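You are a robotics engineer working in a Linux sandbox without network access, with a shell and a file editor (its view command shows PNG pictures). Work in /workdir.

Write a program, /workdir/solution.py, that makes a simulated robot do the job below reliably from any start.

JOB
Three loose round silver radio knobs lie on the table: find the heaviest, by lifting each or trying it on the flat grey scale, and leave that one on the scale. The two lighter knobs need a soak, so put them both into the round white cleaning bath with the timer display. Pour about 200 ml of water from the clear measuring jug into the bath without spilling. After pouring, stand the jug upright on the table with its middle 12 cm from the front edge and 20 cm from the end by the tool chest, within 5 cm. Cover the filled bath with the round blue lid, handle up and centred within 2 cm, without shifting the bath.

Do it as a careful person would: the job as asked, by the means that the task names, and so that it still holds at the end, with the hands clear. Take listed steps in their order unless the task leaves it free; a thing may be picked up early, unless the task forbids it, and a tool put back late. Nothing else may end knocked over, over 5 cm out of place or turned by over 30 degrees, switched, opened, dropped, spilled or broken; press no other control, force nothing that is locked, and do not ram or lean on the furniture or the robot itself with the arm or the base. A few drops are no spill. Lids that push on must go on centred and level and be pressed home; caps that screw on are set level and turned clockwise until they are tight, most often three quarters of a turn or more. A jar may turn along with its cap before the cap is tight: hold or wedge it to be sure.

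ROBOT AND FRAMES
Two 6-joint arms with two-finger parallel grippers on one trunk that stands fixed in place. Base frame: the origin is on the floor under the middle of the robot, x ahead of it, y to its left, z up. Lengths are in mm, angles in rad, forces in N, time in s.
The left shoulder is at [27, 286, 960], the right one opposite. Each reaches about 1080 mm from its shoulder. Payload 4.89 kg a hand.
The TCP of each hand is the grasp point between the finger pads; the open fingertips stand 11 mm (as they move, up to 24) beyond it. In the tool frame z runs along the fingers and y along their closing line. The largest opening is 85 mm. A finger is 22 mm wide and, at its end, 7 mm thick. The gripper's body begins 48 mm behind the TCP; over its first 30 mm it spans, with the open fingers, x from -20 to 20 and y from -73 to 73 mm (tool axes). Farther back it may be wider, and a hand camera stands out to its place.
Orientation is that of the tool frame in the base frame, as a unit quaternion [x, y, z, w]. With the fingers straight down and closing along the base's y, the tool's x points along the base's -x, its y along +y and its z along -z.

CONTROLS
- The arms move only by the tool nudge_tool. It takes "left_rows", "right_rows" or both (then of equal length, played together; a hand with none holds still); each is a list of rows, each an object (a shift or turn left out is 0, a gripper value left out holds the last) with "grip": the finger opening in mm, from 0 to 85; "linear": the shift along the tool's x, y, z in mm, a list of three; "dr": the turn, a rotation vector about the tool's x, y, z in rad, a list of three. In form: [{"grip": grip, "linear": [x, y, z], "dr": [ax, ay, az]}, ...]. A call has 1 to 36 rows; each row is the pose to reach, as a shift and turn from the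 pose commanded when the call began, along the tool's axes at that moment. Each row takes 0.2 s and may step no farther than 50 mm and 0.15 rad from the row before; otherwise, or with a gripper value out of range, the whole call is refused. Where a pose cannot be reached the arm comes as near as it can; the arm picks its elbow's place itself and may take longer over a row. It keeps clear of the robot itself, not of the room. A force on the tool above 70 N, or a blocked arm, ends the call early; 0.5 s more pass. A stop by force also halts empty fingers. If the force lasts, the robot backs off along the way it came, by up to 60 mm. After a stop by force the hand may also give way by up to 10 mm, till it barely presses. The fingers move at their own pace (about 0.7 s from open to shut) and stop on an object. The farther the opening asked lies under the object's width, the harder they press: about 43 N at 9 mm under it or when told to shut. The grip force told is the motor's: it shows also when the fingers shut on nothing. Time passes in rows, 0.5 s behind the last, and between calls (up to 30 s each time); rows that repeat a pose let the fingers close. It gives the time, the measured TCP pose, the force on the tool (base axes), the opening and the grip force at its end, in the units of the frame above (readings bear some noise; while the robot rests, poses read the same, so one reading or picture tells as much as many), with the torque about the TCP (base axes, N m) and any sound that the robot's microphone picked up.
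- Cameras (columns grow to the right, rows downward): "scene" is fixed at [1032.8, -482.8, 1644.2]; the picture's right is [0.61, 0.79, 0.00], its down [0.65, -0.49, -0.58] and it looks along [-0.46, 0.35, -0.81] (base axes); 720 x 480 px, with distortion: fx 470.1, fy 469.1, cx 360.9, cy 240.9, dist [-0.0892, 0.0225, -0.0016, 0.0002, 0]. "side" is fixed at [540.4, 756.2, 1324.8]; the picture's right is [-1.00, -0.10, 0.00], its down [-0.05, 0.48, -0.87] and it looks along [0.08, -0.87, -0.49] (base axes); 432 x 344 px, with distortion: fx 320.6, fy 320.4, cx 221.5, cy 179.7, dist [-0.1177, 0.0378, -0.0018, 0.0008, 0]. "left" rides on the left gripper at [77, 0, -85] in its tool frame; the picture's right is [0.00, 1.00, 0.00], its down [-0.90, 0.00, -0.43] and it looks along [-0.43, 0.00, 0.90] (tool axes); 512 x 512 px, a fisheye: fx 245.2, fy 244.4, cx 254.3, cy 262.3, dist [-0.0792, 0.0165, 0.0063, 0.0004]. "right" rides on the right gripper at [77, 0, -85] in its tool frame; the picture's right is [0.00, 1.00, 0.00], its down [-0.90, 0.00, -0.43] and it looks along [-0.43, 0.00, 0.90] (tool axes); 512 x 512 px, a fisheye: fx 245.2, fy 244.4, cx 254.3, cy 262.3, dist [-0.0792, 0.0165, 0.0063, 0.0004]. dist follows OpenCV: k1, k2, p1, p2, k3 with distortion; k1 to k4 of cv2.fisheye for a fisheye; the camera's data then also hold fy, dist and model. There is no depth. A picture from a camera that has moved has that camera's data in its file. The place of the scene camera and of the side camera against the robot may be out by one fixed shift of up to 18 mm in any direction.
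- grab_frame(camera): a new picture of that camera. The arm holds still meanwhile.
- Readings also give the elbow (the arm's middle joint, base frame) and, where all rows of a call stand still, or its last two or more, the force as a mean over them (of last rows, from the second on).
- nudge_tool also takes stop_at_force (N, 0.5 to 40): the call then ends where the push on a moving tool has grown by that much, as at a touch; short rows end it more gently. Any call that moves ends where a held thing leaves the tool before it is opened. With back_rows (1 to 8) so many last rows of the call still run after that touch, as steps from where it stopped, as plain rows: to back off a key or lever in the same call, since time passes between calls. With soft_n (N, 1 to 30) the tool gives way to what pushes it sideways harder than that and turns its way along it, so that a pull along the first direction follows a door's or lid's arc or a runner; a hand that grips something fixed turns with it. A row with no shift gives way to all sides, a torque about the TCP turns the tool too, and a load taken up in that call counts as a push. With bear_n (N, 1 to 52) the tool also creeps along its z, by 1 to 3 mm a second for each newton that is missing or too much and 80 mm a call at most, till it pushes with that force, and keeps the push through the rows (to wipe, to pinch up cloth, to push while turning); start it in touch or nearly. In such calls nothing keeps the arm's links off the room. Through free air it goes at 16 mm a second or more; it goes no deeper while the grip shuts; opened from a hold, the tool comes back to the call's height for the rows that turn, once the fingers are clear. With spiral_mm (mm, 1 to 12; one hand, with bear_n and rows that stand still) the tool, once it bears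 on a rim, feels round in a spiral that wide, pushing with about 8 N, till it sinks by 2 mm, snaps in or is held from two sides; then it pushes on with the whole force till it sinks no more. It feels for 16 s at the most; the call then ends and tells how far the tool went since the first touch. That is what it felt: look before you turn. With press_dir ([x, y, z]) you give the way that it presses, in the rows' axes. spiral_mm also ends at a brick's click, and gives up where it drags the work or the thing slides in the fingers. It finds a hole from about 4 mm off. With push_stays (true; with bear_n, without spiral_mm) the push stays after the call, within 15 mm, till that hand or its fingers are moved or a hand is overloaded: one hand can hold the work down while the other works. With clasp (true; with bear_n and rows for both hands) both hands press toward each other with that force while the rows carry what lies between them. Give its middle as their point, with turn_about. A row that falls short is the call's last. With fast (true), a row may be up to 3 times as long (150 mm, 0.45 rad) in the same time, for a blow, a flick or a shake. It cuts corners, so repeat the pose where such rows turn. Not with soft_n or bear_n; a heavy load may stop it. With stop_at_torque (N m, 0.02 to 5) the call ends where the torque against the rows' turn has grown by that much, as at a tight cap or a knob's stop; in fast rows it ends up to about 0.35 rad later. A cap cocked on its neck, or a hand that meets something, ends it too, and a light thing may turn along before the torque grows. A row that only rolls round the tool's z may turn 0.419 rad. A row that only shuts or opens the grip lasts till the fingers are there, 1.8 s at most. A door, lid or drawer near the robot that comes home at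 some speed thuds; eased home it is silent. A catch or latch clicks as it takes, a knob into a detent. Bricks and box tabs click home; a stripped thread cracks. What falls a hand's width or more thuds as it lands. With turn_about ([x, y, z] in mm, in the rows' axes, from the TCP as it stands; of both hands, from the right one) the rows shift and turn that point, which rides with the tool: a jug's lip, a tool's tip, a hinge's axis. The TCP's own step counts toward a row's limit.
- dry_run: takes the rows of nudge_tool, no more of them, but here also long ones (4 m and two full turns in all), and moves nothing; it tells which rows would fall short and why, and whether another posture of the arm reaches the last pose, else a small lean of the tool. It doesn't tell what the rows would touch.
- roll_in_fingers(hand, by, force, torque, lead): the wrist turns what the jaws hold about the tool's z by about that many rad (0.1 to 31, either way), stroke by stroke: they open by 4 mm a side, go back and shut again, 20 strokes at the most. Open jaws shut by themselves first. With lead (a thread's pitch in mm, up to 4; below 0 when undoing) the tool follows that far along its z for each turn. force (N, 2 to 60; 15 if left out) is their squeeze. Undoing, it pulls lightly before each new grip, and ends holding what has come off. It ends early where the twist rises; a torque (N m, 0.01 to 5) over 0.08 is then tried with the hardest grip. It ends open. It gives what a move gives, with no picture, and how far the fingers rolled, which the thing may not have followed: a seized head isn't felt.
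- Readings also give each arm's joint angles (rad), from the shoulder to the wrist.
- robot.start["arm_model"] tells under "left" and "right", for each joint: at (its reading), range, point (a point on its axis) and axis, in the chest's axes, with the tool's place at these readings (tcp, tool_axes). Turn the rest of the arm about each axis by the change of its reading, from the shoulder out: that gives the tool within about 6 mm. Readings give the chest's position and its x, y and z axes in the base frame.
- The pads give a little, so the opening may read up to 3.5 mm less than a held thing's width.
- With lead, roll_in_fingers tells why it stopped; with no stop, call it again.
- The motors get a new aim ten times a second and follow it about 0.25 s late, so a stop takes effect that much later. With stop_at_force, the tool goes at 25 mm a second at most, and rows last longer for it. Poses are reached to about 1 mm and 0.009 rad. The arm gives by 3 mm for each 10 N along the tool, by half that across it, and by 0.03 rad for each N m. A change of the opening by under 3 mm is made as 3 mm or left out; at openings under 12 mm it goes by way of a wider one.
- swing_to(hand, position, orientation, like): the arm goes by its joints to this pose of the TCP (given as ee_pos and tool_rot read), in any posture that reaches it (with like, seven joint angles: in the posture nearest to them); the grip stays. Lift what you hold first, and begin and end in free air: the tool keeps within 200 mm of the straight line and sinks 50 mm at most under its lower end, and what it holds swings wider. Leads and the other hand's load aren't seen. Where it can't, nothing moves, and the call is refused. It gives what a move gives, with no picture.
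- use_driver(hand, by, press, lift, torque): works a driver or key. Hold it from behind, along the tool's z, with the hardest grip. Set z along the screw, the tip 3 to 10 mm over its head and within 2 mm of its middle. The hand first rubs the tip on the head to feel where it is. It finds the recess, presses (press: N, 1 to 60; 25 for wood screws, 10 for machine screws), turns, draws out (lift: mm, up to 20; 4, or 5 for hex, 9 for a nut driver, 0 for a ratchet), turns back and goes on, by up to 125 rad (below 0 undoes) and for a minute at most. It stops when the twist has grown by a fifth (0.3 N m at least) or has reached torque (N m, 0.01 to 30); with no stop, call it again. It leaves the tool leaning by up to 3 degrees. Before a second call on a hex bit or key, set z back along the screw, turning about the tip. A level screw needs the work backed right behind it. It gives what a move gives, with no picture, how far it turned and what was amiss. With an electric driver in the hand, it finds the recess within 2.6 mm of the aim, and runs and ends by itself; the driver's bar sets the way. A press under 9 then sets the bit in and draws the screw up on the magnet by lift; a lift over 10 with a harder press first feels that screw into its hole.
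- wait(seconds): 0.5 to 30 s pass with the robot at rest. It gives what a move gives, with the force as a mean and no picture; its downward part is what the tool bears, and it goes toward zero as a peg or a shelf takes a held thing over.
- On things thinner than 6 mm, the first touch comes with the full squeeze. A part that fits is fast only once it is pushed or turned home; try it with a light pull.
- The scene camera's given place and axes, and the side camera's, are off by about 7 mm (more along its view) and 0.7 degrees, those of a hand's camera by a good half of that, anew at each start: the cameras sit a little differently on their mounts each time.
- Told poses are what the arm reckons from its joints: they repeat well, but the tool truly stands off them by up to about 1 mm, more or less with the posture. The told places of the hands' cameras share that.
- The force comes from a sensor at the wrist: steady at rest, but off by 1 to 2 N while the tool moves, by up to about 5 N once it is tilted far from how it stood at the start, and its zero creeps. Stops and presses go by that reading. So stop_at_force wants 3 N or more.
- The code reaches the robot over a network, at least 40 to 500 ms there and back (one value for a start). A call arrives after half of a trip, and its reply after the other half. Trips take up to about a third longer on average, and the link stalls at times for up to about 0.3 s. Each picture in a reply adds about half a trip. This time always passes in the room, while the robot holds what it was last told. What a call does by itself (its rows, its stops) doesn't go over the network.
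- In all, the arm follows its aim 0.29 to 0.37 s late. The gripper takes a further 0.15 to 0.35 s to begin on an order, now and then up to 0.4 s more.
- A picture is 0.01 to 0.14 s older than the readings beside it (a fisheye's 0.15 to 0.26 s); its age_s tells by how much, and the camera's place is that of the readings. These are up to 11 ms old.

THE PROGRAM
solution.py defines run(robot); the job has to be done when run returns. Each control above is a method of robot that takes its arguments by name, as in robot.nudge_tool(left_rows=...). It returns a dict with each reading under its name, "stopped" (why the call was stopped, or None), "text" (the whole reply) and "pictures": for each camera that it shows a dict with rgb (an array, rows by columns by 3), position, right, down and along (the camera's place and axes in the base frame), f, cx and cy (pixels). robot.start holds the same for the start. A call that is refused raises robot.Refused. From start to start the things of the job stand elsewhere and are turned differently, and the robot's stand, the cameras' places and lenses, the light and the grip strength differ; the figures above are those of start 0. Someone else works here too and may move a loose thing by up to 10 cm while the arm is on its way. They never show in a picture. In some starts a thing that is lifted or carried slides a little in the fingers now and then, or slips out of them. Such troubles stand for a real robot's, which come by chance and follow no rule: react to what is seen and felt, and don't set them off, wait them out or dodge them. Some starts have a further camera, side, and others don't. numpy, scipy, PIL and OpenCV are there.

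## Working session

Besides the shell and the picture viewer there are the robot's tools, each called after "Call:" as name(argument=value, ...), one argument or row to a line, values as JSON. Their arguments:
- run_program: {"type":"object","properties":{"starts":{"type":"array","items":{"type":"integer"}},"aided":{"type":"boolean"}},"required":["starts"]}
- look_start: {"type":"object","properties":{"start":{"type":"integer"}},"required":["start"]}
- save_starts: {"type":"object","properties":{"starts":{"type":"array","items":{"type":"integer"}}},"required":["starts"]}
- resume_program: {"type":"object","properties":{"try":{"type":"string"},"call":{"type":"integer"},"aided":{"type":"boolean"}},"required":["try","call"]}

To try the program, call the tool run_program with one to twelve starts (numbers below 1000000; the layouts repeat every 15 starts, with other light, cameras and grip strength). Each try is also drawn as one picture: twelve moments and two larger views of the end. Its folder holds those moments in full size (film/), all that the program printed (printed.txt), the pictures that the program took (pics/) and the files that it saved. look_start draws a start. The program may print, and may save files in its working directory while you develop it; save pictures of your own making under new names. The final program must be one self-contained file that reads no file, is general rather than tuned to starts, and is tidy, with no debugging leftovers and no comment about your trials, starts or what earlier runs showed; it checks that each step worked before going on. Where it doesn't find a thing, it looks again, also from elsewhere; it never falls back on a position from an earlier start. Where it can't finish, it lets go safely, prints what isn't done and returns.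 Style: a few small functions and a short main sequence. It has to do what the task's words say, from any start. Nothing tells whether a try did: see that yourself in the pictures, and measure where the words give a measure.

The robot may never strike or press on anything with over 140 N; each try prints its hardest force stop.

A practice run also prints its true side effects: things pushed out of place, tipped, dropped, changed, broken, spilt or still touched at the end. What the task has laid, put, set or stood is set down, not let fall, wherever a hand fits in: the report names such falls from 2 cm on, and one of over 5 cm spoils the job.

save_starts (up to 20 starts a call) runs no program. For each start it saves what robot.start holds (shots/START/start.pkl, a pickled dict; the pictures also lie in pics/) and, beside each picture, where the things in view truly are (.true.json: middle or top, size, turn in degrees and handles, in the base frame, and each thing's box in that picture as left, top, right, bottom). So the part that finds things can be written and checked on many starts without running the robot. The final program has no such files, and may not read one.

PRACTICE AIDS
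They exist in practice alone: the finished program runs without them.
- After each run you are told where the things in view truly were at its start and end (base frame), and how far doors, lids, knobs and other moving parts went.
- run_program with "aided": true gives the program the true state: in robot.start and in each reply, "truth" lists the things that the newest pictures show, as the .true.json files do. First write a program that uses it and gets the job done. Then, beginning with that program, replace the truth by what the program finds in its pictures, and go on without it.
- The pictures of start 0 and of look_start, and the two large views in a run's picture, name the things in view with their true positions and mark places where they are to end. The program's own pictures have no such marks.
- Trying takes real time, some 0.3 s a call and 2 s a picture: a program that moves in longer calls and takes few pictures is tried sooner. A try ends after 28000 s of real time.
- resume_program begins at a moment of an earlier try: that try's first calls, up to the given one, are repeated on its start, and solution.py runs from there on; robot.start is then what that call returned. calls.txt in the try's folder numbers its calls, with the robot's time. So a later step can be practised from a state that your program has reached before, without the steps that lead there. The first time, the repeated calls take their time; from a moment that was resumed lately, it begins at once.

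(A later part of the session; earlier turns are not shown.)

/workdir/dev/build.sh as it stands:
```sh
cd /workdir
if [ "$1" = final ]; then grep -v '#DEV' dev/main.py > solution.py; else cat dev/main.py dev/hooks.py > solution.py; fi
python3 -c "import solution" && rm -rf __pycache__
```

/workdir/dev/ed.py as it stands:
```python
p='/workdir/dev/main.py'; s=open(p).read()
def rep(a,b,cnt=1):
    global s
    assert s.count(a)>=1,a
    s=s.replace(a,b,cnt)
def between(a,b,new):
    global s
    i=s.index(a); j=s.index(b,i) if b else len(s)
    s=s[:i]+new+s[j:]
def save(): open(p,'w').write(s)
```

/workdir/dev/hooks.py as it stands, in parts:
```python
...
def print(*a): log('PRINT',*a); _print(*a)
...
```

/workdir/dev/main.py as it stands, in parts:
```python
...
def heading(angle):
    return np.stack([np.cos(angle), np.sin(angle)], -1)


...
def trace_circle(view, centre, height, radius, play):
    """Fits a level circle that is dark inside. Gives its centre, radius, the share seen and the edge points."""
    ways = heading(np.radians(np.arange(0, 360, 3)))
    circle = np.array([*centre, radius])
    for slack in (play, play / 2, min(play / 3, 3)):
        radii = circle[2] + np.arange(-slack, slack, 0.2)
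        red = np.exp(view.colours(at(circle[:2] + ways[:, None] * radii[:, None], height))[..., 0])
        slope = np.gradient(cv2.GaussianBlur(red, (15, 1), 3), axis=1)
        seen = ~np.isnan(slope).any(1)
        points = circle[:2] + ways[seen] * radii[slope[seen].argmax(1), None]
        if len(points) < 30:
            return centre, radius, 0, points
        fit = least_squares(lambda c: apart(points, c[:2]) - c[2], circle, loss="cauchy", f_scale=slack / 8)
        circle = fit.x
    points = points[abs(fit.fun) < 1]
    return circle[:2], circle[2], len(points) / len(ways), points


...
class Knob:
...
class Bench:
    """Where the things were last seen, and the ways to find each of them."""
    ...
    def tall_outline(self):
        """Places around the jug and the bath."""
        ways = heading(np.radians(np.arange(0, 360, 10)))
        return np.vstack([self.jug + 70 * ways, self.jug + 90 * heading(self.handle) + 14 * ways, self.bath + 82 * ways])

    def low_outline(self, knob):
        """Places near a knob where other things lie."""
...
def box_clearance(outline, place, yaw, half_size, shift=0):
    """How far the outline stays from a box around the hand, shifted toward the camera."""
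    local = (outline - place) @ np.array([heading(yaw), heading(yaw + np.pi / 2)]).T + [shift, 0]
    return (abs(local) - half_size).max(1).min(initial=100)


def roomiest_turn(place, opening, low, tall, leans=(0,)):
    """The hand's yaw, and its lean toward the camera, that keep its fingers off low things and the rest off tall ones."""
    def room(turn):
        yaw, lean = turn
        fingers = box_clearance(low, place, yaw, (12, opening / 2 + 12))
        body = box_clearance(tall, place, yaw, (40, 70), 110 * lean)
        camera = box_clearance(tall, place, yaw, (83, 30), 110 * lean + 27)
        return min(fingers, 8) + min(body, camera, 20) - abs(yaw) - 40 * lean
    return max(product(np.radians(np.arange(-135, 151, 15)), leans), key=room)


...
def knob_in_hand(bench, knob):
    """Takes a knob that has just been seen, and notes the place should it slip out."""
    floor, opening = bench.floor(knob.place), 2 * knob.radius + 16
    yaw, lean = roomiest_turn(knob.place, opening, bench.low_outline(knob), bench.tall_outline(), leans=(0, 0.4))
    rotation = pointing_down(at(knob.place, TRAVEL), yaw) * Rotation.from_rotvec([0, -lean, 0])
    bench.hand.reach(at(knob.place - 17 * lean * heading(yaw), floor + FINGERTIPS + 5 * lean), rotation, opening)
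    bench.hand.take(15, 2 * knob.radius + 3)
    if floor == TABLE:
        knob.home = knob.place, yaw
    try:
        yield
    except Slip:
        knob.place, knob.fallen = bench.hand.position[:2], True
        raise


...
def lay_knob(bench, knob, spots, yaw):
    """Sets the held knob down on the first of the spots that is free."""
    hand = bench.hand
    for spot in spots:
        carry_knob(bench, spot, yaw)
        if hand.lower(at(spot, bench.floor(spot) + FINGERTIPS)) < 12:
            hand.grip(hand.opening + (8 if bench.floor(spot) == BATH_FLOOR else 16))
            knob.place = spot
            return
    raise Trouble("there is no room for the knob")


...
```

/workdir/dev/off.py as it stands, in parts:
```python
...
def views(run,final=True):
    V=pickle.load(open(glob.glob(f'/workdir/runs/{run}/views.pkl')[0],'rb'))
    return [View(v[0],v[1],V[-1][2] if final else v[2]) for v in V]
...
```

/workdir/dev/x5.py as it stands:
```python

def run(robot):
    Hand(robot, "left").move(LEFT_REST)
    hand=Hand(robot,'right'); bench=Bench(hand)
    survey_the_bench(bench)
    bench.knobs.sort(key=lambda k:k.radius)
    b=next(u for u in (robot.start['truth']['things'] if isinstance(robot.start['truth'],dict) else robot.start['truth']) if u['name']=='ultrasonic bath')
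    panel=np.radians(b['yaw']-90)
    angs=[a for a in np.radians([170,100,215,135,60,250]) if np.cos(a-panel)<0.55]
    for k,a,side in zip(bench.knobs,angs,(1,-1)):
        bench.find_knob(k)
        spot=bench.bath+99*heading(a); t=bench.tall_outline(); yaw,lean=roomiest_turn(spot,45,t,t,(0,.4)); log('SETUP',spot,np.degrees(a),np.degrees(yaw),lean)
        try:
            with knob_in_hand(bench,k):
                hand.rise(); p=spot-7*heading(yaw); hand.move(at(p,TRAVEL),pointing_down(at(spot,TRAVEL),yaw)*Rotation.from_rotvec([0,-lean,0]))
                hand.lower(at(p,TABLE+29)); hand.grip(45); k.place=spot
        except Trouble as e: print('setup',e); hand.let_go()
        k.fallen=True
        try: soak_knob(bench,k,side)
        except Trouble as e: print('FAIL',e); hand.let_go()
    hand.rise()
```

Call:
run_program(
  starts=[1,6,4,8],
  aided=true,
)

```text
start 1: the program ran to its end; ended at 310 s after 130 calls; force stops 0; side effects: none; picture: runs/023_start1/film.png
truly, at the start (base frame, mm): pulled tuning knob middle [696.0, 16.0, 749.0], turned 162.0 degrees; parts scale pan top [513.0, 220.0, 758.0], turned -90.0 degrees; pulled tone knob middle [791.0, -67.0, 749.0], turned -44.0 degrees; ultrasonic bath middle [930.0, -186.0, 800.0], turned -90.0 degrees; pulled tone knob middle [604.0, -135.0, 749.0], turned -53.0 degrees; water jug middle [439.0, -225.0, 812.0], turned 14.0 degrees; table end top [480.0, -180.0, 740.0], turned -90.0 degrees; bath lid middle [500.0, 28.0, 756.0], turned 3.0 degrees; parts scale middle [495.0, 220.0, 749.0], turned -90.0 degrees; sorting tray middle [678.0, 215.0, 750.0], turned -90.0 degrees; parts scale tare button middle [409.0, 165.0, 759.0], slid to -0.0 (shut 0.0, open 2.0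); sponge middle [620.0, -270.0, 756.0]
truly, at the end (base frame, mm): pulled tuning knob middle [696.0, 16.0, 749.0], turned 162.0 degrees; parts scale pan top [513.0, 220.0, 758.0], turned -90.0 degrees; pulled tone knob middle [967.0, -179.0, 804.0], turned 17.0 degrees; ultrasonic bath middle [930.0, -186.0, 800.0], turned -90.0 degrees; pulled tone knob middle [927.0, -191.0, 804.0], turned -38.0 degrees; water jug middle [439.0, -225.0, 812.0], turned 14.0 degrees; table end top [480.0, -180.0, 740.0], turned -90.0 degrees; bath lid middle [500.0, 28.0, 756.0], turned 3.0 degrees; bath start button middle [837.0, -221.0, 774.0], slid to -0.0 (shut 0.0, open 2.0); soldering station heat knob middle [1037.0, -28.0, 777.0], turned to 0.0 degrees (shut 0.0, open 270.0); soldering station power button middle [1044.0, 24.0, 794.0], slid to -0.0 (shut 0.0, open 2.0); soldering station middle [1104.0, -10.0, 791.0], turned -90.0 degrees; tuner circuit board middle [780.0, 25.0, 749.0], turned -82.0 degrees; soldering iron middle [909.0, 117.0, 780.0], turned -10.0 degrees; soldering iron rest middle [890.0, 120.0, 766.0], turned -10.0 degrees; bench brush middle [1110.0, -326.0, 752.0], turned 0.0 degrees
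truly, parts that move: parts scale tare button slides from 0 (shut) to 2 (open) mm: -0 at the start, -0 to -0 on the way, -0 at the end; bath start button slides from 0 (shut) to 2 (open) mm: -0 at the start, -0 to -0 on the way, -0 at the end; soldering station heat knob turns from 0 (shut) to 270 (open) degrees: 0 at the start, 0 to 0 on the way, 0 at the end; soldering station power button slides from 0 (shut) to 2 (open) mm: -0 at the start, -0 to -0 on the way, -0 at the end; dial cord pulley turns from 0 (shut) to 360 (open) degrees: 0 at the start, 0 to 0 on the way, 0 at the end; dial cord pulley turns from 0 (shut) to 360 (open) degrees: 0 at the start, 0 to 0 on the way, 0 at the end; dial cord pulley turns from 0 (shut) to 360 (open) degrees: -0 at the start, -0 to -0 on the way, -0 at the end
setup the hand fell short of [997. -93. 925.]

start 6: the program ran to its end; ended at 215 s after 119 calls; force stops 0; side effects: none; picture: runs/023_start6/film.png
truly, at the start (base frame, mm): pulled tuning knob middle [639.0, 4.0, 749.0], turned 130.0 degrees; parts scale pan top [463.0, 170.0, 758.0], turned -90.0 degrees; pulled tone knob middle [585.0, -83.0, 749.0], turned -29.0 degrees; ultrasonic bath middle [764.0, -313.0, 800.0], turned -36.0 degrees; pulled tone knob middle [505.0, -145.0, 749.0], turned -5.0 degrees; water jug middle [410.0, -305.0, 812.0], turned -90.0 degrees; table end top [430.0, -230.0, 740.0], turned -90.0 degrees; bath lid middle [430.0, -30.0, 756.0], turned -90.0 degrees; sponge middle [570.0, -320.0, 756.0]; parts scale tare button middle [359.0, 115.0, 759.0], slid to -0.0 (shut 0.0, open 2.0); parts scale middle [445.0, 170.0, 749.0], turned -90.0 degrees; bath start button middle [738.0, -408.0, 774.0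], slid to -0.0 (shut 0.0, open 2.0)
truly, at the end (base frame, mm): pulled tuning knob middle [639.0, 4.0, 749.0], turned 130.0 degrees; parts scale pan top [463.0, 170.0, 758.0], turned -90.0 degrees; pulled tone knob middle [787.0, -300.0, 804.0], turned -28.0 degrees; ultrasonic bath middle [764.0, -313.0, 800.0], turned -36.0 degrees; pulled tone knob middle [746.0, -307.0, 804.0], turned 4.0 degrees; water jug middle [410.0, -305.0, 812.0], turned -90.0 degrees; table end top [430.0, -230.0, 740.0], turned -90.0 degrees; bath lid middle [430.0, -30.0, 756.0], turned -90.0 degrees; bath start button middle [738.0, -408.0, 774.0], slid to -0.0 (shut 0.0, open 2.0); ultrasonic bath cord middle [1031.0, -251.0, 778.0]; bench brush middle [1060.0, -377.0, 752.0], turned 0.0 degrees; sponge middle [570.0, -320.0, 756.0]; soldering station heat knob middle [987.0, -78.0, 777.0], turned to 0.0 degrees (shut 0.0, open 270.0); tuner circuit board middle [730.0, -25.0, 749.0], turned -82.0 degrees; soldering station power button middle [994.0, -26.0, 794.0], slid to -0.0 (shut 0.0, open 2.0); soldering station middle [1054.0, -60.0, 791.0], turned -90.0 degrees
truly, parts that move: parts scale tare button slides from 0 (shut) to 2 (open) mm: -0 at the start, -0 to -0 on the way, -0 at the end; bath start button slides from 0 (shut) to 2 (open) mm: -0 at the start, -0 to -0 on the way, -0 at the end; dial cord pulley turns from 0 (shut) to 360 (open) degrees: 0 at the start, 0 to 0 on the way, 0 at the end; soldering station power button slides from 0 (shut) to 2 (open) mm: -0 at the start, -0 to -0 on the way, -0 at the end; soldering station heat knob turns from 0 (shut) to 270 (open) degrees: 0 at the start, 0 to 0 on the way, 0 at the end
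setup the fingers shut to 0 mm

start 4: the program ran to its end; ended at 314 s after 143 calls; force stops 0; side effects: none; picture: runs/023_start4/film.png
truly, at the start (base frame, mm): pulled tuning knob middle [688.0, 53.0, 749.0], turned 173.0 degrees; parts scale pan top [513.0, 220.0, 758.0], turned -90.0 degrees; pulled tone knob middle [691.0, -34.0, 749.0], turned 31.0 degrees; ultrasonic bath middle [872.0, -196.0, 800.0], turned -7.0 degrees; pulled tone knob middle [655.0, -105.0, 749.0], turned -14.0 degrees; water jug middle [444.0, -270.0, 812.0], turned 86.0 degrees; table end top [480.0, -180.0, 740.0], turned -90.0 degrees; bath lid middle [523.0, 22.0, 756.0], turned -94.0 degrees; parts scale middle [495.0, 220.0, 749.0], turned -90.0 degrees; parts scale tare button middle [409.0, 165.0, 759.0], slid to -0.0 (shut 0.0, open 2.0); sponge middle [620.0, -270.0, 756.0]
truly, at the end (base frame, mm): pulled tuning knob middle [688.0, 53.0, 749.0], turned 173.0 degrees; parts scale pan top [513.0, 220.0, 758.0], turned -90.0 degrees; pulled tone knob middle [891.0, -179.0, 804.0], turned 45.0 degrees; ultrasonic bath middle [872.0, -196.0, 800.0], turned -7.0 degrees; pulled tone knob middle [855.0, -89.0, 749.0], turned -93.0 degrees; water jug middle [444.0, -270.0, 812.0], turned 86.0 degrees; table end top [480.0, -180.0, 740.0], turned -90.0 degrees; bath lid middle [523.0, 22.0, 756.0], turned -94.0 degrees; tuner circuit board middle [780.0, 25.0, 749.0], turned -82.0 degrees; soldering station heat knob middle [1037.0, -28.0, 777.0], turned to 0.0 degrees (shut 0.0, open 270.0); bath start button middle [895.0, -292.0, 774.0], slid to -0.0 (shut 0.0, open 2.0); soldering station power button middle [1044.0, 24.0, 794.0],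 slid to -0.0 (shut 0.0, open 2.0); soldering iron middle [909.0, 117.0, 780.0], turned -10.0 degrees; soldering iron rest middle [890.0, 120.0, 766.0], turned -10.0 degrees; ultrasonic bath cord middle [1088.0, -155.0, 777.0]; soldering station middle [1104.0, -10.0, 791.0], turned -90.0 degrees
truly, parts that move: parts scale tare button slides from 0 (shut) to 2 (open) mm: -0 at the start, -0 to -0 on the way, -0 at the end; bath start button slides from 0 (shut) to 2 (open) mm: -0 at the start, -0 to -0 on the way, -0 at the end; soldering station heat knob turns from 0 (shut) to 270 (open) degrees: 0 at the start, 0 to 0 on the way, 0 at the end; dial cord pulley turns from 0 (shut) to 360 (open) degrees: 0 at the start, 0 to 0 on the way, 0 at the end; soldering station power button slides from 0 (shut) to 2 (open) mm: -0 at the start, -0 to -0 on the way, -0 at the end
setup the held thing slipped out
soak_knob: the fingers shut to 0 mm; trying again
soak_knob: the fingers shut to 0 mm; trying again
soak_knob: the fingers shut to 0 mm; trying again
FAIL the fingers shut to 0 mm

start 8: the program ran to its end; ended at 273 s after 124 calls; force stops 0; side effects: none; picture: runs/023_start8/film.png
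truly, at the start (base frame, mm): pulled tuning knob middle [689.0, 30.0, 749.0], turned -39.0 degrees; parts scale pan top [513.0, 220.0, 758.0], turned -90.0 degrees; pulled tone knob middle [784.0, -103.0, 749.0], turned 178.0 degrees; ultrasonic bath middle [849.0, -273.0, 800.0], turned -116.0 degrees; pulled tone knob middle [605.0, -156.0, 749.0], turned -94.0 degrees; water jug middle [460.0, -255.0, 812.0], turned -90.0 degrees; table end top [480.0, -180.0, 740.0], turned -90.0 degrees; bath lid middle [480.0, 20.0, 756.0], turned -90.0 degrees; parts scale middle [495.0, 220.0, 749.0], turned -90.0 degrees; parts scale tare button middle [409.0, 165.0, 759.0], slid to -0.0 (shut 0.0, open 2.0); sponge middle [620.0, -270.0, 756.0]; sorting tray middle [678.0, 215.0, 750.0], turned -90.0 degrees
truly, at the end (base frame, mm): pulled tuning knob middle [689.0, 30.0, 749.0], turned -39.0 degrees; parts scale pan top [513.0, 220.0, 758.0], turned -90.0 degrees; pulled tone knob middle [873.0, -276.0, 804.0], turned 174.0 degrees; ultrasonic bath middle [849.0, -273.0, 800.0], turned -116.0 degrees; pulled tone knob middle [843.0, -281.0, 804.0], turned -69.0 degrees; water jug middle [460.0, -255.0, 812.0], turned -90.0 degrees; table end top [480.0, -180.0, 740.0], turned -90.0 degrees; bath lid middle [480.0, 20.0, 756.0], turned -90.0 degrees; bench brush middle [1110.0, -327.0, 752.0], turned 0.0 degrees; ultrasonic bath cord middle [1129.0, -267.0, 757.0]; soldering station heat knob middle [1037.0, -28.0, 777.0], turned to 0.0 degrees (shut 0.0, open 270.0); ultrasonic bath plug middle [1288.0, -230.0, 870.0], turned -90.0 degrees; soldering station power button middle [1044.0, 24.0, 794.0], slid to -0.0 (shut 0.0, open 2.0); soldering station middle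 [1104.0, -10.0, 791.0], turned -90.0 degrees; sponge middle [620.0, -270.0, 756.0]; tuner circuit board middle [780.0, 25.0, 749.0], turned -82.0 degrees
truly, parts that move: parts scale tare button slides from 0 (shut) to 2 (open) mm: -0 at the start, -0 to -0 on the way, -0 at the end; bath start button slides from 0 (shut) to 2 (open) mm: -0 at the start, -0 to -0 on the way, -0 at the end; dial cord pulley turns from 0 (shut) to 360 (open) degrees: 0 at the start, 0 to 0 on the way, 0 at the end; soldering station power button slides from 0 (shut) to 2 (open) mm: -0 at the start, -0 to -0 on the way, -0 at the end; soldering station heat knob turns from 0 (shut) to 270 (open) degrees: 0 at the start, 0 to 0 on the way, 0 at the end
setup the hand fell short of [ 914. -186.  925.]
```

```bash
cd /workdir; for s in 1 6 4 8; do echo == $s; sed -n '/SETUP/,$p' runs/023_start$s/log.txt | sed 's/stopped in row.*was asked; the/touch/' | cut -c1-130; done; cat dev/kin.py
```

```text
== 1
[123 v31] SETUP [926.15454958 -87.48781282] 100.0 -75.0 0.4
[172 v32] knob [932.6 -86.2] 740.0 [0.56]
[201 v33] bath [ 944.3 -185. ] 68.2 0.6
[209 v33] STOP touch  [961.2, -180.6, 829.4] [0.0, -0.6, 0.3]
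[219 v34] knob [ 967.6 -178.7] 795.0 [0.96]
[224 v35] knob [ 605.6 -133.4] 740.0 [0.63]
[224 v35] SETUP [993.82971347 -99.28396211] 59.99999999999999 -119.99999999999999 0.4
[246 v35] PRINT setup the hand fell short of [997. -93. 925.]
[271 v36] knob [ 605.1 -132.5] 740.0 [0.64]
[292 v37] bath [ 944.3 -185.1] 68.2 0.59
[310 v38] knob [ 928.2 -189.4] 795.0 [0.94]
[310 v38] end
== 6
[81 v28] SETUP [ 672.30803578 -285.62764159] 170.0 -14.999999999999998 0.4
[97 v28] PRINT setup the fingers shut to 0 mm
[102 v29] knob [ 619.2 -163.6] 740.0 [0.79]
[103 v30] knob [ 619.3 -163.6] 740.0 [0.75]
[122 v31] bath [ 770.  -302.7] 68.1 0.63
[136 v32] knob [ 785.1 -300.5] 795.0 [0.87]
[140 v33] knob [ 504.2 -144.9] 740.0 [0.68]
[140 v33] SETUP [ 752.80668225 -205.19344674] 100.0 -75.0 0.4
[178 v34] knob [ 751.3 -208.2] 740.0 [0.62]
[178 v34] knob [ 796.3 -322.2] 740.0 [0.5]
[201 v35] bath [ 770.6 -302.8] 68.4 0.62
[208 v35] STOP touch  [753.3, -305.7, 827.4] [-0.5, 0.6, 1.7]
[215 v36] knob [ 745.2 -306.4] 795.0 [0.94]
[215 v36] end
== 4
[100 v30] SETUP [ 776.97041015 -166.50676964] 170.0 -14.999999999999998 0.4
[118 v30] STOP stopped in row 6 (right hand): the held thing left the tool; the commanded pose is now the [692.3, -33.0, 906.9] [-
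[118 v30] PRINT setup the held thing slipped out
[122 v31] knob [708.4 -41.1] 740.0 [0.69]
[143 v32] bath [ 874.9 -183.8] 68.3 0.62
[151 v32] STOP touch [892.1, -178.5, 824.7] [0.5, -0.3, 1.2]
[162 v33] knob [ 891.7 -178.9] 795.0 [0.82]
[167 v34] knob [ 656.1 -104.3] 740.0 [0.7]
[167 v34] SETUP [857.72464753 -86.25903655] 100.0 -75.0 0.4
[213 v35] knob [855.8 -93.1] 740.0 [0.65]
[213 v35] knob [ 903.8 -202.1] 740.0 [0.46]
[226 v35] STOP touch [850.9, -88.1, 879.1] [-0.3, -0.3, -0.2]
[230 v35] PRINT soak_knob: the fingers shut to 0 mm; trying again
[240 v36] knob [858.2 -92.9] 740.0 [0.58]
[240 v36] knob [ 903.2 -205.9] 740.0 [0.47]
[253 v36] STOP touch [854.8, -86.7, 876.6] [0.4, -0.3, -0.2]
[258 v36] PRINT soak_knob: the fingers shut to 0 mm; trying again
[269 v37] knob [856.  -92.9] 740.0 [0.61]
[269 v37] knob [ 905.  -205.9] 740.0 [0.45]
[281 v37] STOP touch [851.6, -88.0, 879.3] [-0.2, -0.9, -0.9]
[286 v37] PRINT soak_knob: the fingers shut to 0 mm; trying again
[296 v38] knob [857.2 -93.4] 740.0 [0.61]
[296 v38] knob [ 903.2 -206.4] 740.0 [0.45]
[308 v38] STOP touch [852.4, -88.6, 879.9] [-0.2, -0.7, -0.9]
[312 v38] PRINT FAIL the fingers shut to 0 mm
[314 v38] end
== 8
[109 v29] SETUP [ 779.09006995 -335.24886952] 215.0 29.999999999999996 0.4
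[147 v30] knob [ 779.3 -334.5] 740.0 [0.61]
[168 v31] bath [ 861.1 -278. ] 68.2 0.58
[177 v31] STOP touch  [878.2, -275.2, 827.2] [-0.1, -0.1, 1.2]
[187 v32] knob [ 874.  -275.8] 795.0 [0.77]
[192 v33] knob [ 606.4 -155.6] 740.0 [0.68]
[192 v33] SETUP [ 910.58877066 -192.2812813 ] 59.99999999999999 -119.99999999999999 0.4
[214 v33] PRINT setup the hand fell short of [ 914. -186.  925.]
[237 v34] knob [ 606.4 -154.1] 740.0 [0.66]
[258 v35] bath [ 860.9 -277.9] 68.3 0.6
[273 v36] knob [ 843.2 -279.9] 795.0 [0.9]
[273 v36] end
import sys; sys.path.insert(0,'/workdir/dev')
from common import *
from lib0 import *
M=load(0)['arm_model']['right']; J=[0,1,3,4,5,6]
PT=np.array(M['point'])[J]+[0,0,960]; AX=np.array(M['axis'])[J]; AT=np.array(M['at'])[J]; RG=np.array(M['range'])[J]
def rod(w): return cv2.Rodrigues(np.asarray(w,float))[0]
def fk(q):
    R=np.eye(3); t=np.zeros(3); P=[];A=[]
    for p,a,d in zip(PT,AX,q-AT):
        P.append(R@p+t); A.append(R@a); S=rod(a*d); t=t+R@(p-S@p); R=R@S
    return R@(np.array(M['tcp'])+[0,0,960])+t,R@np.array(M['tool_axes']).T,np.array(P),np.array(A)
def ik(p,R,q):
    q=q.copy()
    for i in range(40):
        x,Q,P,A=fk(q); e=np.r_[(p-x)/300,cv2.Rodrigues(R@Q.T)[0].ravel()]
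        if abs(e).max()<1e-4: return q
        Jm=np.vstack([np.cross(A,x-P).T/300,A.T]); d=np.linalg.solve(Jm.T@Jm+1e-4*np.eye(6),Jm.T@e); q+=d*min(1,.4/abs(d).max())
    return None
def pour_pose(bath,az,th,flip,lean,back=25,up=40):
    Rj=Rz(az)@Ry(-th); tip=np.array([*bath,860+up])+Rz(az)@[back,0,0]
    G=Rx(-lean)@down(-np.pi/2+np.pi*flip)
    return tip+Rj@(np.array([78,0,115])-[-70,0,143]),Rj@G
if __name__=='__main__':
  for n,lean in [(1,.2),(1,.1),(3,0),(6,0)]:
    b=bath_of([t for t in truth(n) if 'ultra' in t['name']][0]); rad=np.arctan2(b[1]+420,b[0]-60)
    print('start',n,b.round(),np.hypot(b[0]-60,b[1]+420).round(),lean)
    for flip in(0,1):
      for da in (90,75,60,45,30,15,0,-30,-60,-90):
        az=rad+np.radians(da); q=AT.copy(); q[5]=(rad-.14-(az-np.pi/2+np.pi*flip)+np.pi)%(2*np.pi)-np.pi; q[:4]=[rad-.14,.8,.9,1.7]
        qs=[];ws=[]
        for th,back,up in [(0,100,60),(20,80,60),(40,50,55),(50,30,45),(60,25,35),(70,25,30),(80,25,25)]:
            q=ik(*pour_pose(b,az,np.radians(th),flip,lean,back,up),q)
            if q is None: break
            qs.append(q); ws.append(fk(q)[2][3]-corner(n))
        if q is None: print(' ',flip,da,'fail at',th); continue
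        qs=np.array(qs); print(' ',flip,da,'min',qs.min(0)[2:].round(2),'max',qs.max(0)[3:].round(2),'w1 end',ws[-1].round())
```

```bash
cd /workdir/dev && cat > e.py <<'EOF'
from ed import *
rep("fingers = box_clearance(low, place,","fingers = box_clearance(np.vstack([low, tall]), place,")
rep("np.arange(-135, 151, 15)","np.arange(-110, 151, 10)")
rep("17 * lean * heading(yaw)","28 * lean * heading(yaw)")
rep("np.arange(0, 360, 10)))\n        return np.vstack([self.jug","np.arange(0, 360, 3)))\n        return np.vstack([self.jug")
save()
EOF
python3 e.py; cat > t2.py <<'EOF'
from off import *
for run,i,p,b in (('023_start4',35,[855.8,-93.1],[874.9,-183.8]),('023_start6',34,[751.3,-208.2],[770,-302.7]),('023_start8',30,[779.3,-334.5],[861,-278]),('023_start1',32,[932.6,-86.2],[944.3,-185])):
    B=Bench(None); B.bath=np.array(b); B.jug=np.array([440.,-280]); B.handle=0; B.display=np.array([409.,220])
    k=Knob(np.array(p),14.5,views(run)[i]); B.knobs=[k]; lo=B.low_outline(k)
    y,l=roomiest_turn(k.place,45,lo,B.tall_outline(),(0,.4)); d=B.bath-k.place; print(run,np.degrees(y),l,np.degrees(np.arctan2(d[1],d[0])),len(lo), box_clearance(lo,k.place,y,(12,34.5)),box_clearance(B.tall_outline(),k.place,y,(12,34.5)))
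EOF
python3 t2.py
```

```text
023_start4 -70.0 0.4 -78.10815833090854 500 -2.5961716052634696 -2.2248055600218866
023_start6 -80.0 0.4 -78.80671186709769 395 4.5656793848418005 2.324042579201162
023_start8 40.0 0.4 34.66596938527291 2049 -0.9875512845811514 4.915819947285879
023_start1 -80.0 0.4 -83.24642596446904 656 -11.881028896623636 5.343178673485134
```

```bash
cd /workdir; cat dev/main.py dev/x5.py dev/hooks.py > solution.py
```

```text
(no output)
```

Call:
run_program(
  starts=[4,3,9],
  aided=true,
)

```text
start 4: the program ran to its end; ended at 229 s after 118 calls; force stops 0; side effects: none; picture: runs/024_start4/film.png
truly, at the start (base frame, mm): pulled tuning knob middle [688.0, 53.0, 749.0], turned 173.0 degrees; parts scale pan top [513.0, 220.0, 758.0], turned -90.0 degrees; pulled tone knob middle [691.0, -34.0, 749.0], turned 31.0 degrees; ultrasonic bath middle [872.0, -196.0, 800.0], turned -7.0 degrees; pulled tone knob middle [655.0, -105.0, 749.0], turned -14.0 degrees; water jug middle [444.0, -270.0, 812.0], turned 86.0 degrees; table end top [480.0, -180.0, 740.0], turned -90.0 degrees; bath lid middle [523.0, 22.0, 756.0], turned -94.0 degrees; parts scale middle [495.0, 220.0, 749.0], turned -90.0 degrees; parts scale tare button middle [409.0, 165.0, 759.0], slid to -0.0 (shut 0.0, open 2.0); sponge middle [620.0, -270.0, 756.0]
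truly, at the end (base frame, mm): pulled tuning knob middle [688.0, 53.0, 749.0], turned 173.0 degrees; parts scale pan top [513.0, 220.0, 758.0], turned -90.0 degrees; pulled tone knob middle [890.0, -179.0, 804.0], turned 44.0 degrees; ultrasonic bath middle [872.0, -196.0, 800.0], turned -7.0 degrees; pulled tone knob middle [858.0, -188.0, 804.0], turned 10.0 degrees; water jug middle [444.0, -270.0, 812.0], turned 86.0 degrees; table end top [480.0, -180.0, 740.0], turned -90.0 degrees; bath lid middle [523.0, 22.0, 756.0], turned -94.0 degrees; tuner circuit board middle [780.0, 25.0, 749.0], turned -82.0 degrees; bath start button middle [895.0, -292.0, 774.0], slid to -0.0 (shut 0.0, open 2.0); soldering station heat knob middle [1037.0, -28.0, 777.0], turned to 0.0 degrees (shut 0.0, open 270.0); soldering station power button middle [1044.0, 24.0, 794.0], slid to -0.0 (shut 0.0, open 2.0); soldering iron middle [909.0, 117.0, 780.0], turned -10.0 degrees; ultrasonic bath cord middle [1088.0, -155.0, 777.0]; soldering iron rest middle [890.0, 120.0, 766.0], turned -10.0 degrees; sponge middle [620.0, -270.0, 756.0]
truly, parts that move: parts scale tare button slides from 0 (shut) to 2 (open) mm: -0 at the start, -0 to -0 on the way, -0 at the end; bath start button slides from 0 (shut) to 2 (open) mm: -0 at the start, -0 to -0 on the way, -0 at the end; soldering station heat knob turns from 0 (shut) to 270 (open) degrees: 0 at the start, 0 to 0 on the way, 0 at the end; dial cord pulley turns from 0 (shut) to 360 (open) degrees: 0 at the start, 0 to 0 on the way, 0 at the end; soldering station power button slides from 0 (shut) to 2 (open) mm: -0 at the start, -0 to -0 on the way, -0 at the end
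setup the held thing slipped out
setup the fingers shut to 0 mm

start 3: the program ran to its end; ended at 293 s after 123 calls; force stops 0; side effects: none; picture: runs/024_start3/film.png
truly, at the start (base frame, mm): pulled tuning knob middle [648.0, -7.0, 749.0], turned 59.0 degrees; parts scale pan top [463.0, 170.0, 758.0], turned -90.0 degrees; pulled tone knob middle [612.0, -84.0, 749.0], turned -65.0 degrees; ultrasonic bath middle [791.0, -331.0, 800.0], turned -20.0 degrees; pulled tone knob middle [579.0, -224.0, 749.0], turned 38.0 degrees; water jug middle [364.0, -272.0, 812.0], turned -88.0 degrees; table end top [430.0, -230.0, 740.0], turned -90.0 degrees; bath lid middle [447.0, -18.0, 756.0], turned -82.0 degrees; sponge middle [570.0, -320.0, 756.0]; parts scale tare button middle [359.0, 115.0, 759.0], slid to -0.0 (shut 0.0, open 2.0); parts scale middle [445.0, 170.0, 749.0], turned -90.0 degrees
truly, at the end (base frame, mm): pulled tuning knob middle [648.0, -7.0, 749.0], turned 59.0 degrees; parts scale pan top [463.0, 170.0, 758.0], turned -90.0 degrees; pulled tone knob middle [814.0, -318.0, 804.0], turned -67.0 degrees; ultrasonic bath middle [791.0, -331.0, 800.0], turned -20.0 degrees; pulled tone knob middle [776.0, -322.0, 804.0], turned 39.0 degrees; water jug middle [364.0, -272.0, 812.0], turned -88.0 degrees; table end top [430.0, -230.0, 740.0], turned -90.0 degrees; bath lid middle [447.0, -18.0, 756.0], turned -82.0 degrees; bath start button middle [792.0, -431.0, 774.0], slid to -0.0 (shut 0.0, open 2.0); ultrasonic bath cord middle [1032.0, -252.0, 778.0]; bench brush middle [1060.0, -377.0, 752.0], turned 0.0 degrees; soldering station heat knob middle [987.0, -78.0, 777.0], turned to 0.0 degrees (shut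 0.0, open 270.0); sponge middle [570.0, -320.0, 756.0]; soldering station power button middle [994.0, -26.0, 794.0], slid to -0.0 (shut 0.0, open 2.0); soldering station middle [1054.0, -60.0, 791.0], turned -90.0 degrees; tuner circuit board middle [730.0, -25.0, 749.0], turned -82.0 degrees
truly, parts that move: parts scale tare button slides from 0 (shut) to 2 (open) mm: -0 at the start, -0 to -0 on the way, -0 at the end; dial cord pulley turns from 0 (shut) to 360 (open) degrees: 0 at the start, 0 to 0 on the way, 0 at the end; bath start button slides from 0 (shut) to 2 (open) mm: -0 at the start, -0 to -0 on the way, -0 at the end; soldering station heat knob turns from 0 (shut) to 270 (open) degrees: 0 at the start, 0 to 0 on the way, 0 at the end; soldering station power button slides from 0 (shut) to 2 (open) mm: -0 at the start, -0 to -0 on the way, -0 at the end

start 9: the program ran to its end; ended at 344 s after 150 calls; force stops 0; side effects: none; picture: runs/024_start9/film.png
truly, at the start (base frame, mm): pulled tuning knob middle [681.0, -9.0, 749.0], turned -176.0 degrees; parts scale pan top [513.0, 220.0, 758.0], turned -90.0 degrees; pulled tone knob middle [599.0, -29.0, 749.0], turned 26.0 degrees; ultrasonic bath middle [818.0, -196.0, 800.0], turned -93.0 degrees; pulled tone knob middle [553.0, -117.0, 749.0], turned 44.0 degrees; water jug middle [423.0, -294.0, 812.0], turned -89.0 degrees; table end top [480.0, -180.0, 740.0], turned -90.0 degrees; bath lid middle [439.0, 29.0, 756.0], turned 168.0 degrees; sponge middle [620.0, -270.0, 756.0]; sorting tray middle [678.0, 215.0, 750.0], turned -90.0 degrees; parts scale middle [495.0, 220.0, 749.0], turned -90.0 degrees; parts scale tare button middle [409.0, 165.0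, 759.0], slid to -0.0 (shut 0.0, open 2.0); tuner circuit board middle [780.0, 25.0, 749.0], turned -82.0 degrees; dial cord pulley middle [647.0, 465.0, 756.0], turned to 0.0 degrees (shut 0.0, open 360.0)
truly, at the end (base frame, mm): pulled tuning knob middle [681.0, -9.0, 749.0], turned -176.0 degrees; parts scale pan top [513.0, 220.0, 758.0], turned -90.0 degrees; pulled tone knob middle [846.0, -191.0, 804.0], turned 40.0 degrees; ultrasonic bath middle [818.0, -196.0, 800.0], turned -93.0 degrees; pulled tone knob middle [813.0, -202.0, 804.0], turned 60.0 degrees; water jug middle [423.0, -294.0, 812.0], turned -89.0 degrees; table end top [480.0, -180.0, 740.0], turned -90.0 degrees; bath lid middle [439.0, 29.0, 756.0], turned 168.0 degrees; soldering station heat knob middle [1037.0, -28.0, 777.0], turned to 0.0 degrees (shut 0.0, open 270.0); ultrasonic bath cord middle [1120.0, -216.0, 758.0]; bench brush middle [1110.0, -327.0, 752.0], turned 0.0 degrees; soldering station power button middle [1044.0, 24.0, 794.0], slid to -0.0 (shut 0.0, open 2.0); tuner circuit board middle [780.0, 25.0, 749.0], turned -82.0 degrees; soldering station middle [1104.0, -10.0, 791.0], turned -90.0 degrees; sponge middle [620.0, -270.0, 756.0]; soldering iron middle [909.0, 116.0, 780.0], turned -10.0 degrees
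truly, parts that move: parts scale tare button slides from 0 (shut) to 2 (open) mm: -0 at the start, -0 to -0 on the way, -0 at the end; dial cord pulley turns from 0 (shut) to 360 (open) degrees: 0 at the start, 0 to 0 on the way, 0 at the end; bath start button slides from 0 (shut) to 2 (open) mm: -0 at the start, -0 to -0 on the way, -0 at the end; dial cord pulley turns from 0 (shut) to 360 (open) degrees: 0 at the start, 0 to 0 on the way, 0 at the end; dial cord pulley turns from 0 (shut) to 360 (open) degrees: -0 at the start, -0 to -0 on the way, -0 at the end; dial cord pulley turns from 0 (shut) to 360 (open) degrees: -0 at the start, -0 to -0 on the way, -0 at the end; soldering station power button slides from 0 (shut) to 2 (open) mm: -0 at the start, -0 to -0 on the way, -0 at the end; soldering station heat knob turns from 0 (shut) to 270 (open) degrees: 0 at the start, 0 to 0 on the way, 0 at the end
soak_knob: there is no room for the knob; trying again
setup the hand fell short of [ 883. -105.  925.]
```

```bash
cd /workdir; for s in 3 9; do echo == $s; sed -n '/SETUP/,$p' runs/024_start$s/log.txt | sed 's/stopped in row.*was asked; the/touch/' | cut -c1-130; done; grep -h "STOP.*was asked" runs/01[5-8]*/log.txt runs/02*/log.txt | sed 's/.*; the *//' | awk -F'[][, ]+' '$4>815 && $4<840 {print $4}' | sort -n | tr '\n' ' '
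```

```text
== 3
[117 v29] SETUP [ 697.2993523  -302.72972143] 170.0 -10.0 0.4
[158 v30] knob [ 695.7 -301.4] 740.0 [0.66]
[181 v31] bath [ 794.8 -319.8] 68.3 0.63
[190 v31] STOP touch  [811.9, -317.7, 830.3] [-0.2, -0.3, 1.9]
[198 v32] knob [ 811.9 -318. ] 795.0 [0.81]
[202 v33] knob [ 578.7 -224. ] 740.0 [0.65]
[202 v33] SETUP [ 777.65069976 -222.28107731] 100.0 -80.0 0.4
[247 v34] knob [ 780.1 -229.1] 740.0 [0.64]
[247 v34] knob [ 824.1 -339.1] 740.0 [0.47]
[274 v35] bath [ 794.9 -319.8] 68.3 0.63
[284 v35] STOP touch  [777.7, -322.0, 828.7] [-0.3, 0.0, 1.0]
[292 v36] knob [ 775.7 -322.3] 795.0 [0.85]
[292 v36] end
== 9
[88 v28] SETUP [813.33757865 -99.87918925] 100.0 -80.0 0.4
[133 v29] knob [ 812.  -101.2] 740.0 [0.67]
[162 v30] bath [ 831.1 -196.9] 68.6 0.6
[170 v30] STOP touch  [847.7, -191.8, 832.2] [-0.8, -0.5, 2.1]
[179 v30] STOP touch  [814.7, -201.9, 832.2] [0.2, -0.4, 1.3]
[179 v30] PRINT soak_knob: there is no room for the knob; trying again
[196 v30] STOP touch [810.5, -90.0, 770.8] [0.3, -0.5, 0.5]
[211 v31] knob [ 811.4 -101.8] 740.0 [0.68]
[241 v32] bath [ 831.2 -196.8] 68.6 0.6
[249 v32] STOP touch  [848.1, -191.9, 829.0] [0.5, -0.8, 1.4]
[258 v33] knob [ 846.8 -192.4] 795.0 [0.79]
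[264 v34] knob [ 553.4 -118.6] 740.0 [0.67]
[264 v34] SETUP [ 880.69960407 -111.1059128 ] 59.99999999999999 -110.0 0.4
[285 v34] PRINT setup the hand fell short of [ 883. -105.  925.]
[301 v34] STOP touch [553.5, -119.6, 768.0] [0.4, -0.6, 1.9]
[308 v35] knob [ 553.8 -120.4] 740.0 [0.66]
[329 v36] bath [ 831.  -196.8] 68.6 0.62
[344 v37] knob [ 813.4 -202.9] 795.0 [0.86]
[344 v37] end
820.2 820.9 821.0 821.9 822.6 822.8 824.5 824.5 824.7 825.2 825.2 826.1 827.2 827.4 828.7 829.0 829.2 829.4 830.3 832.2 832.2 
```

```bash
cd /workdir && sed -i 's/FINGERTIPS)) < 12:/FINGERTIPS)) < 15:/' dev/main.py && cp dev/main.py dev/main_024.py && sh dev/build.sh && grep -c "< 15:" solution.py
```

```text
1
```

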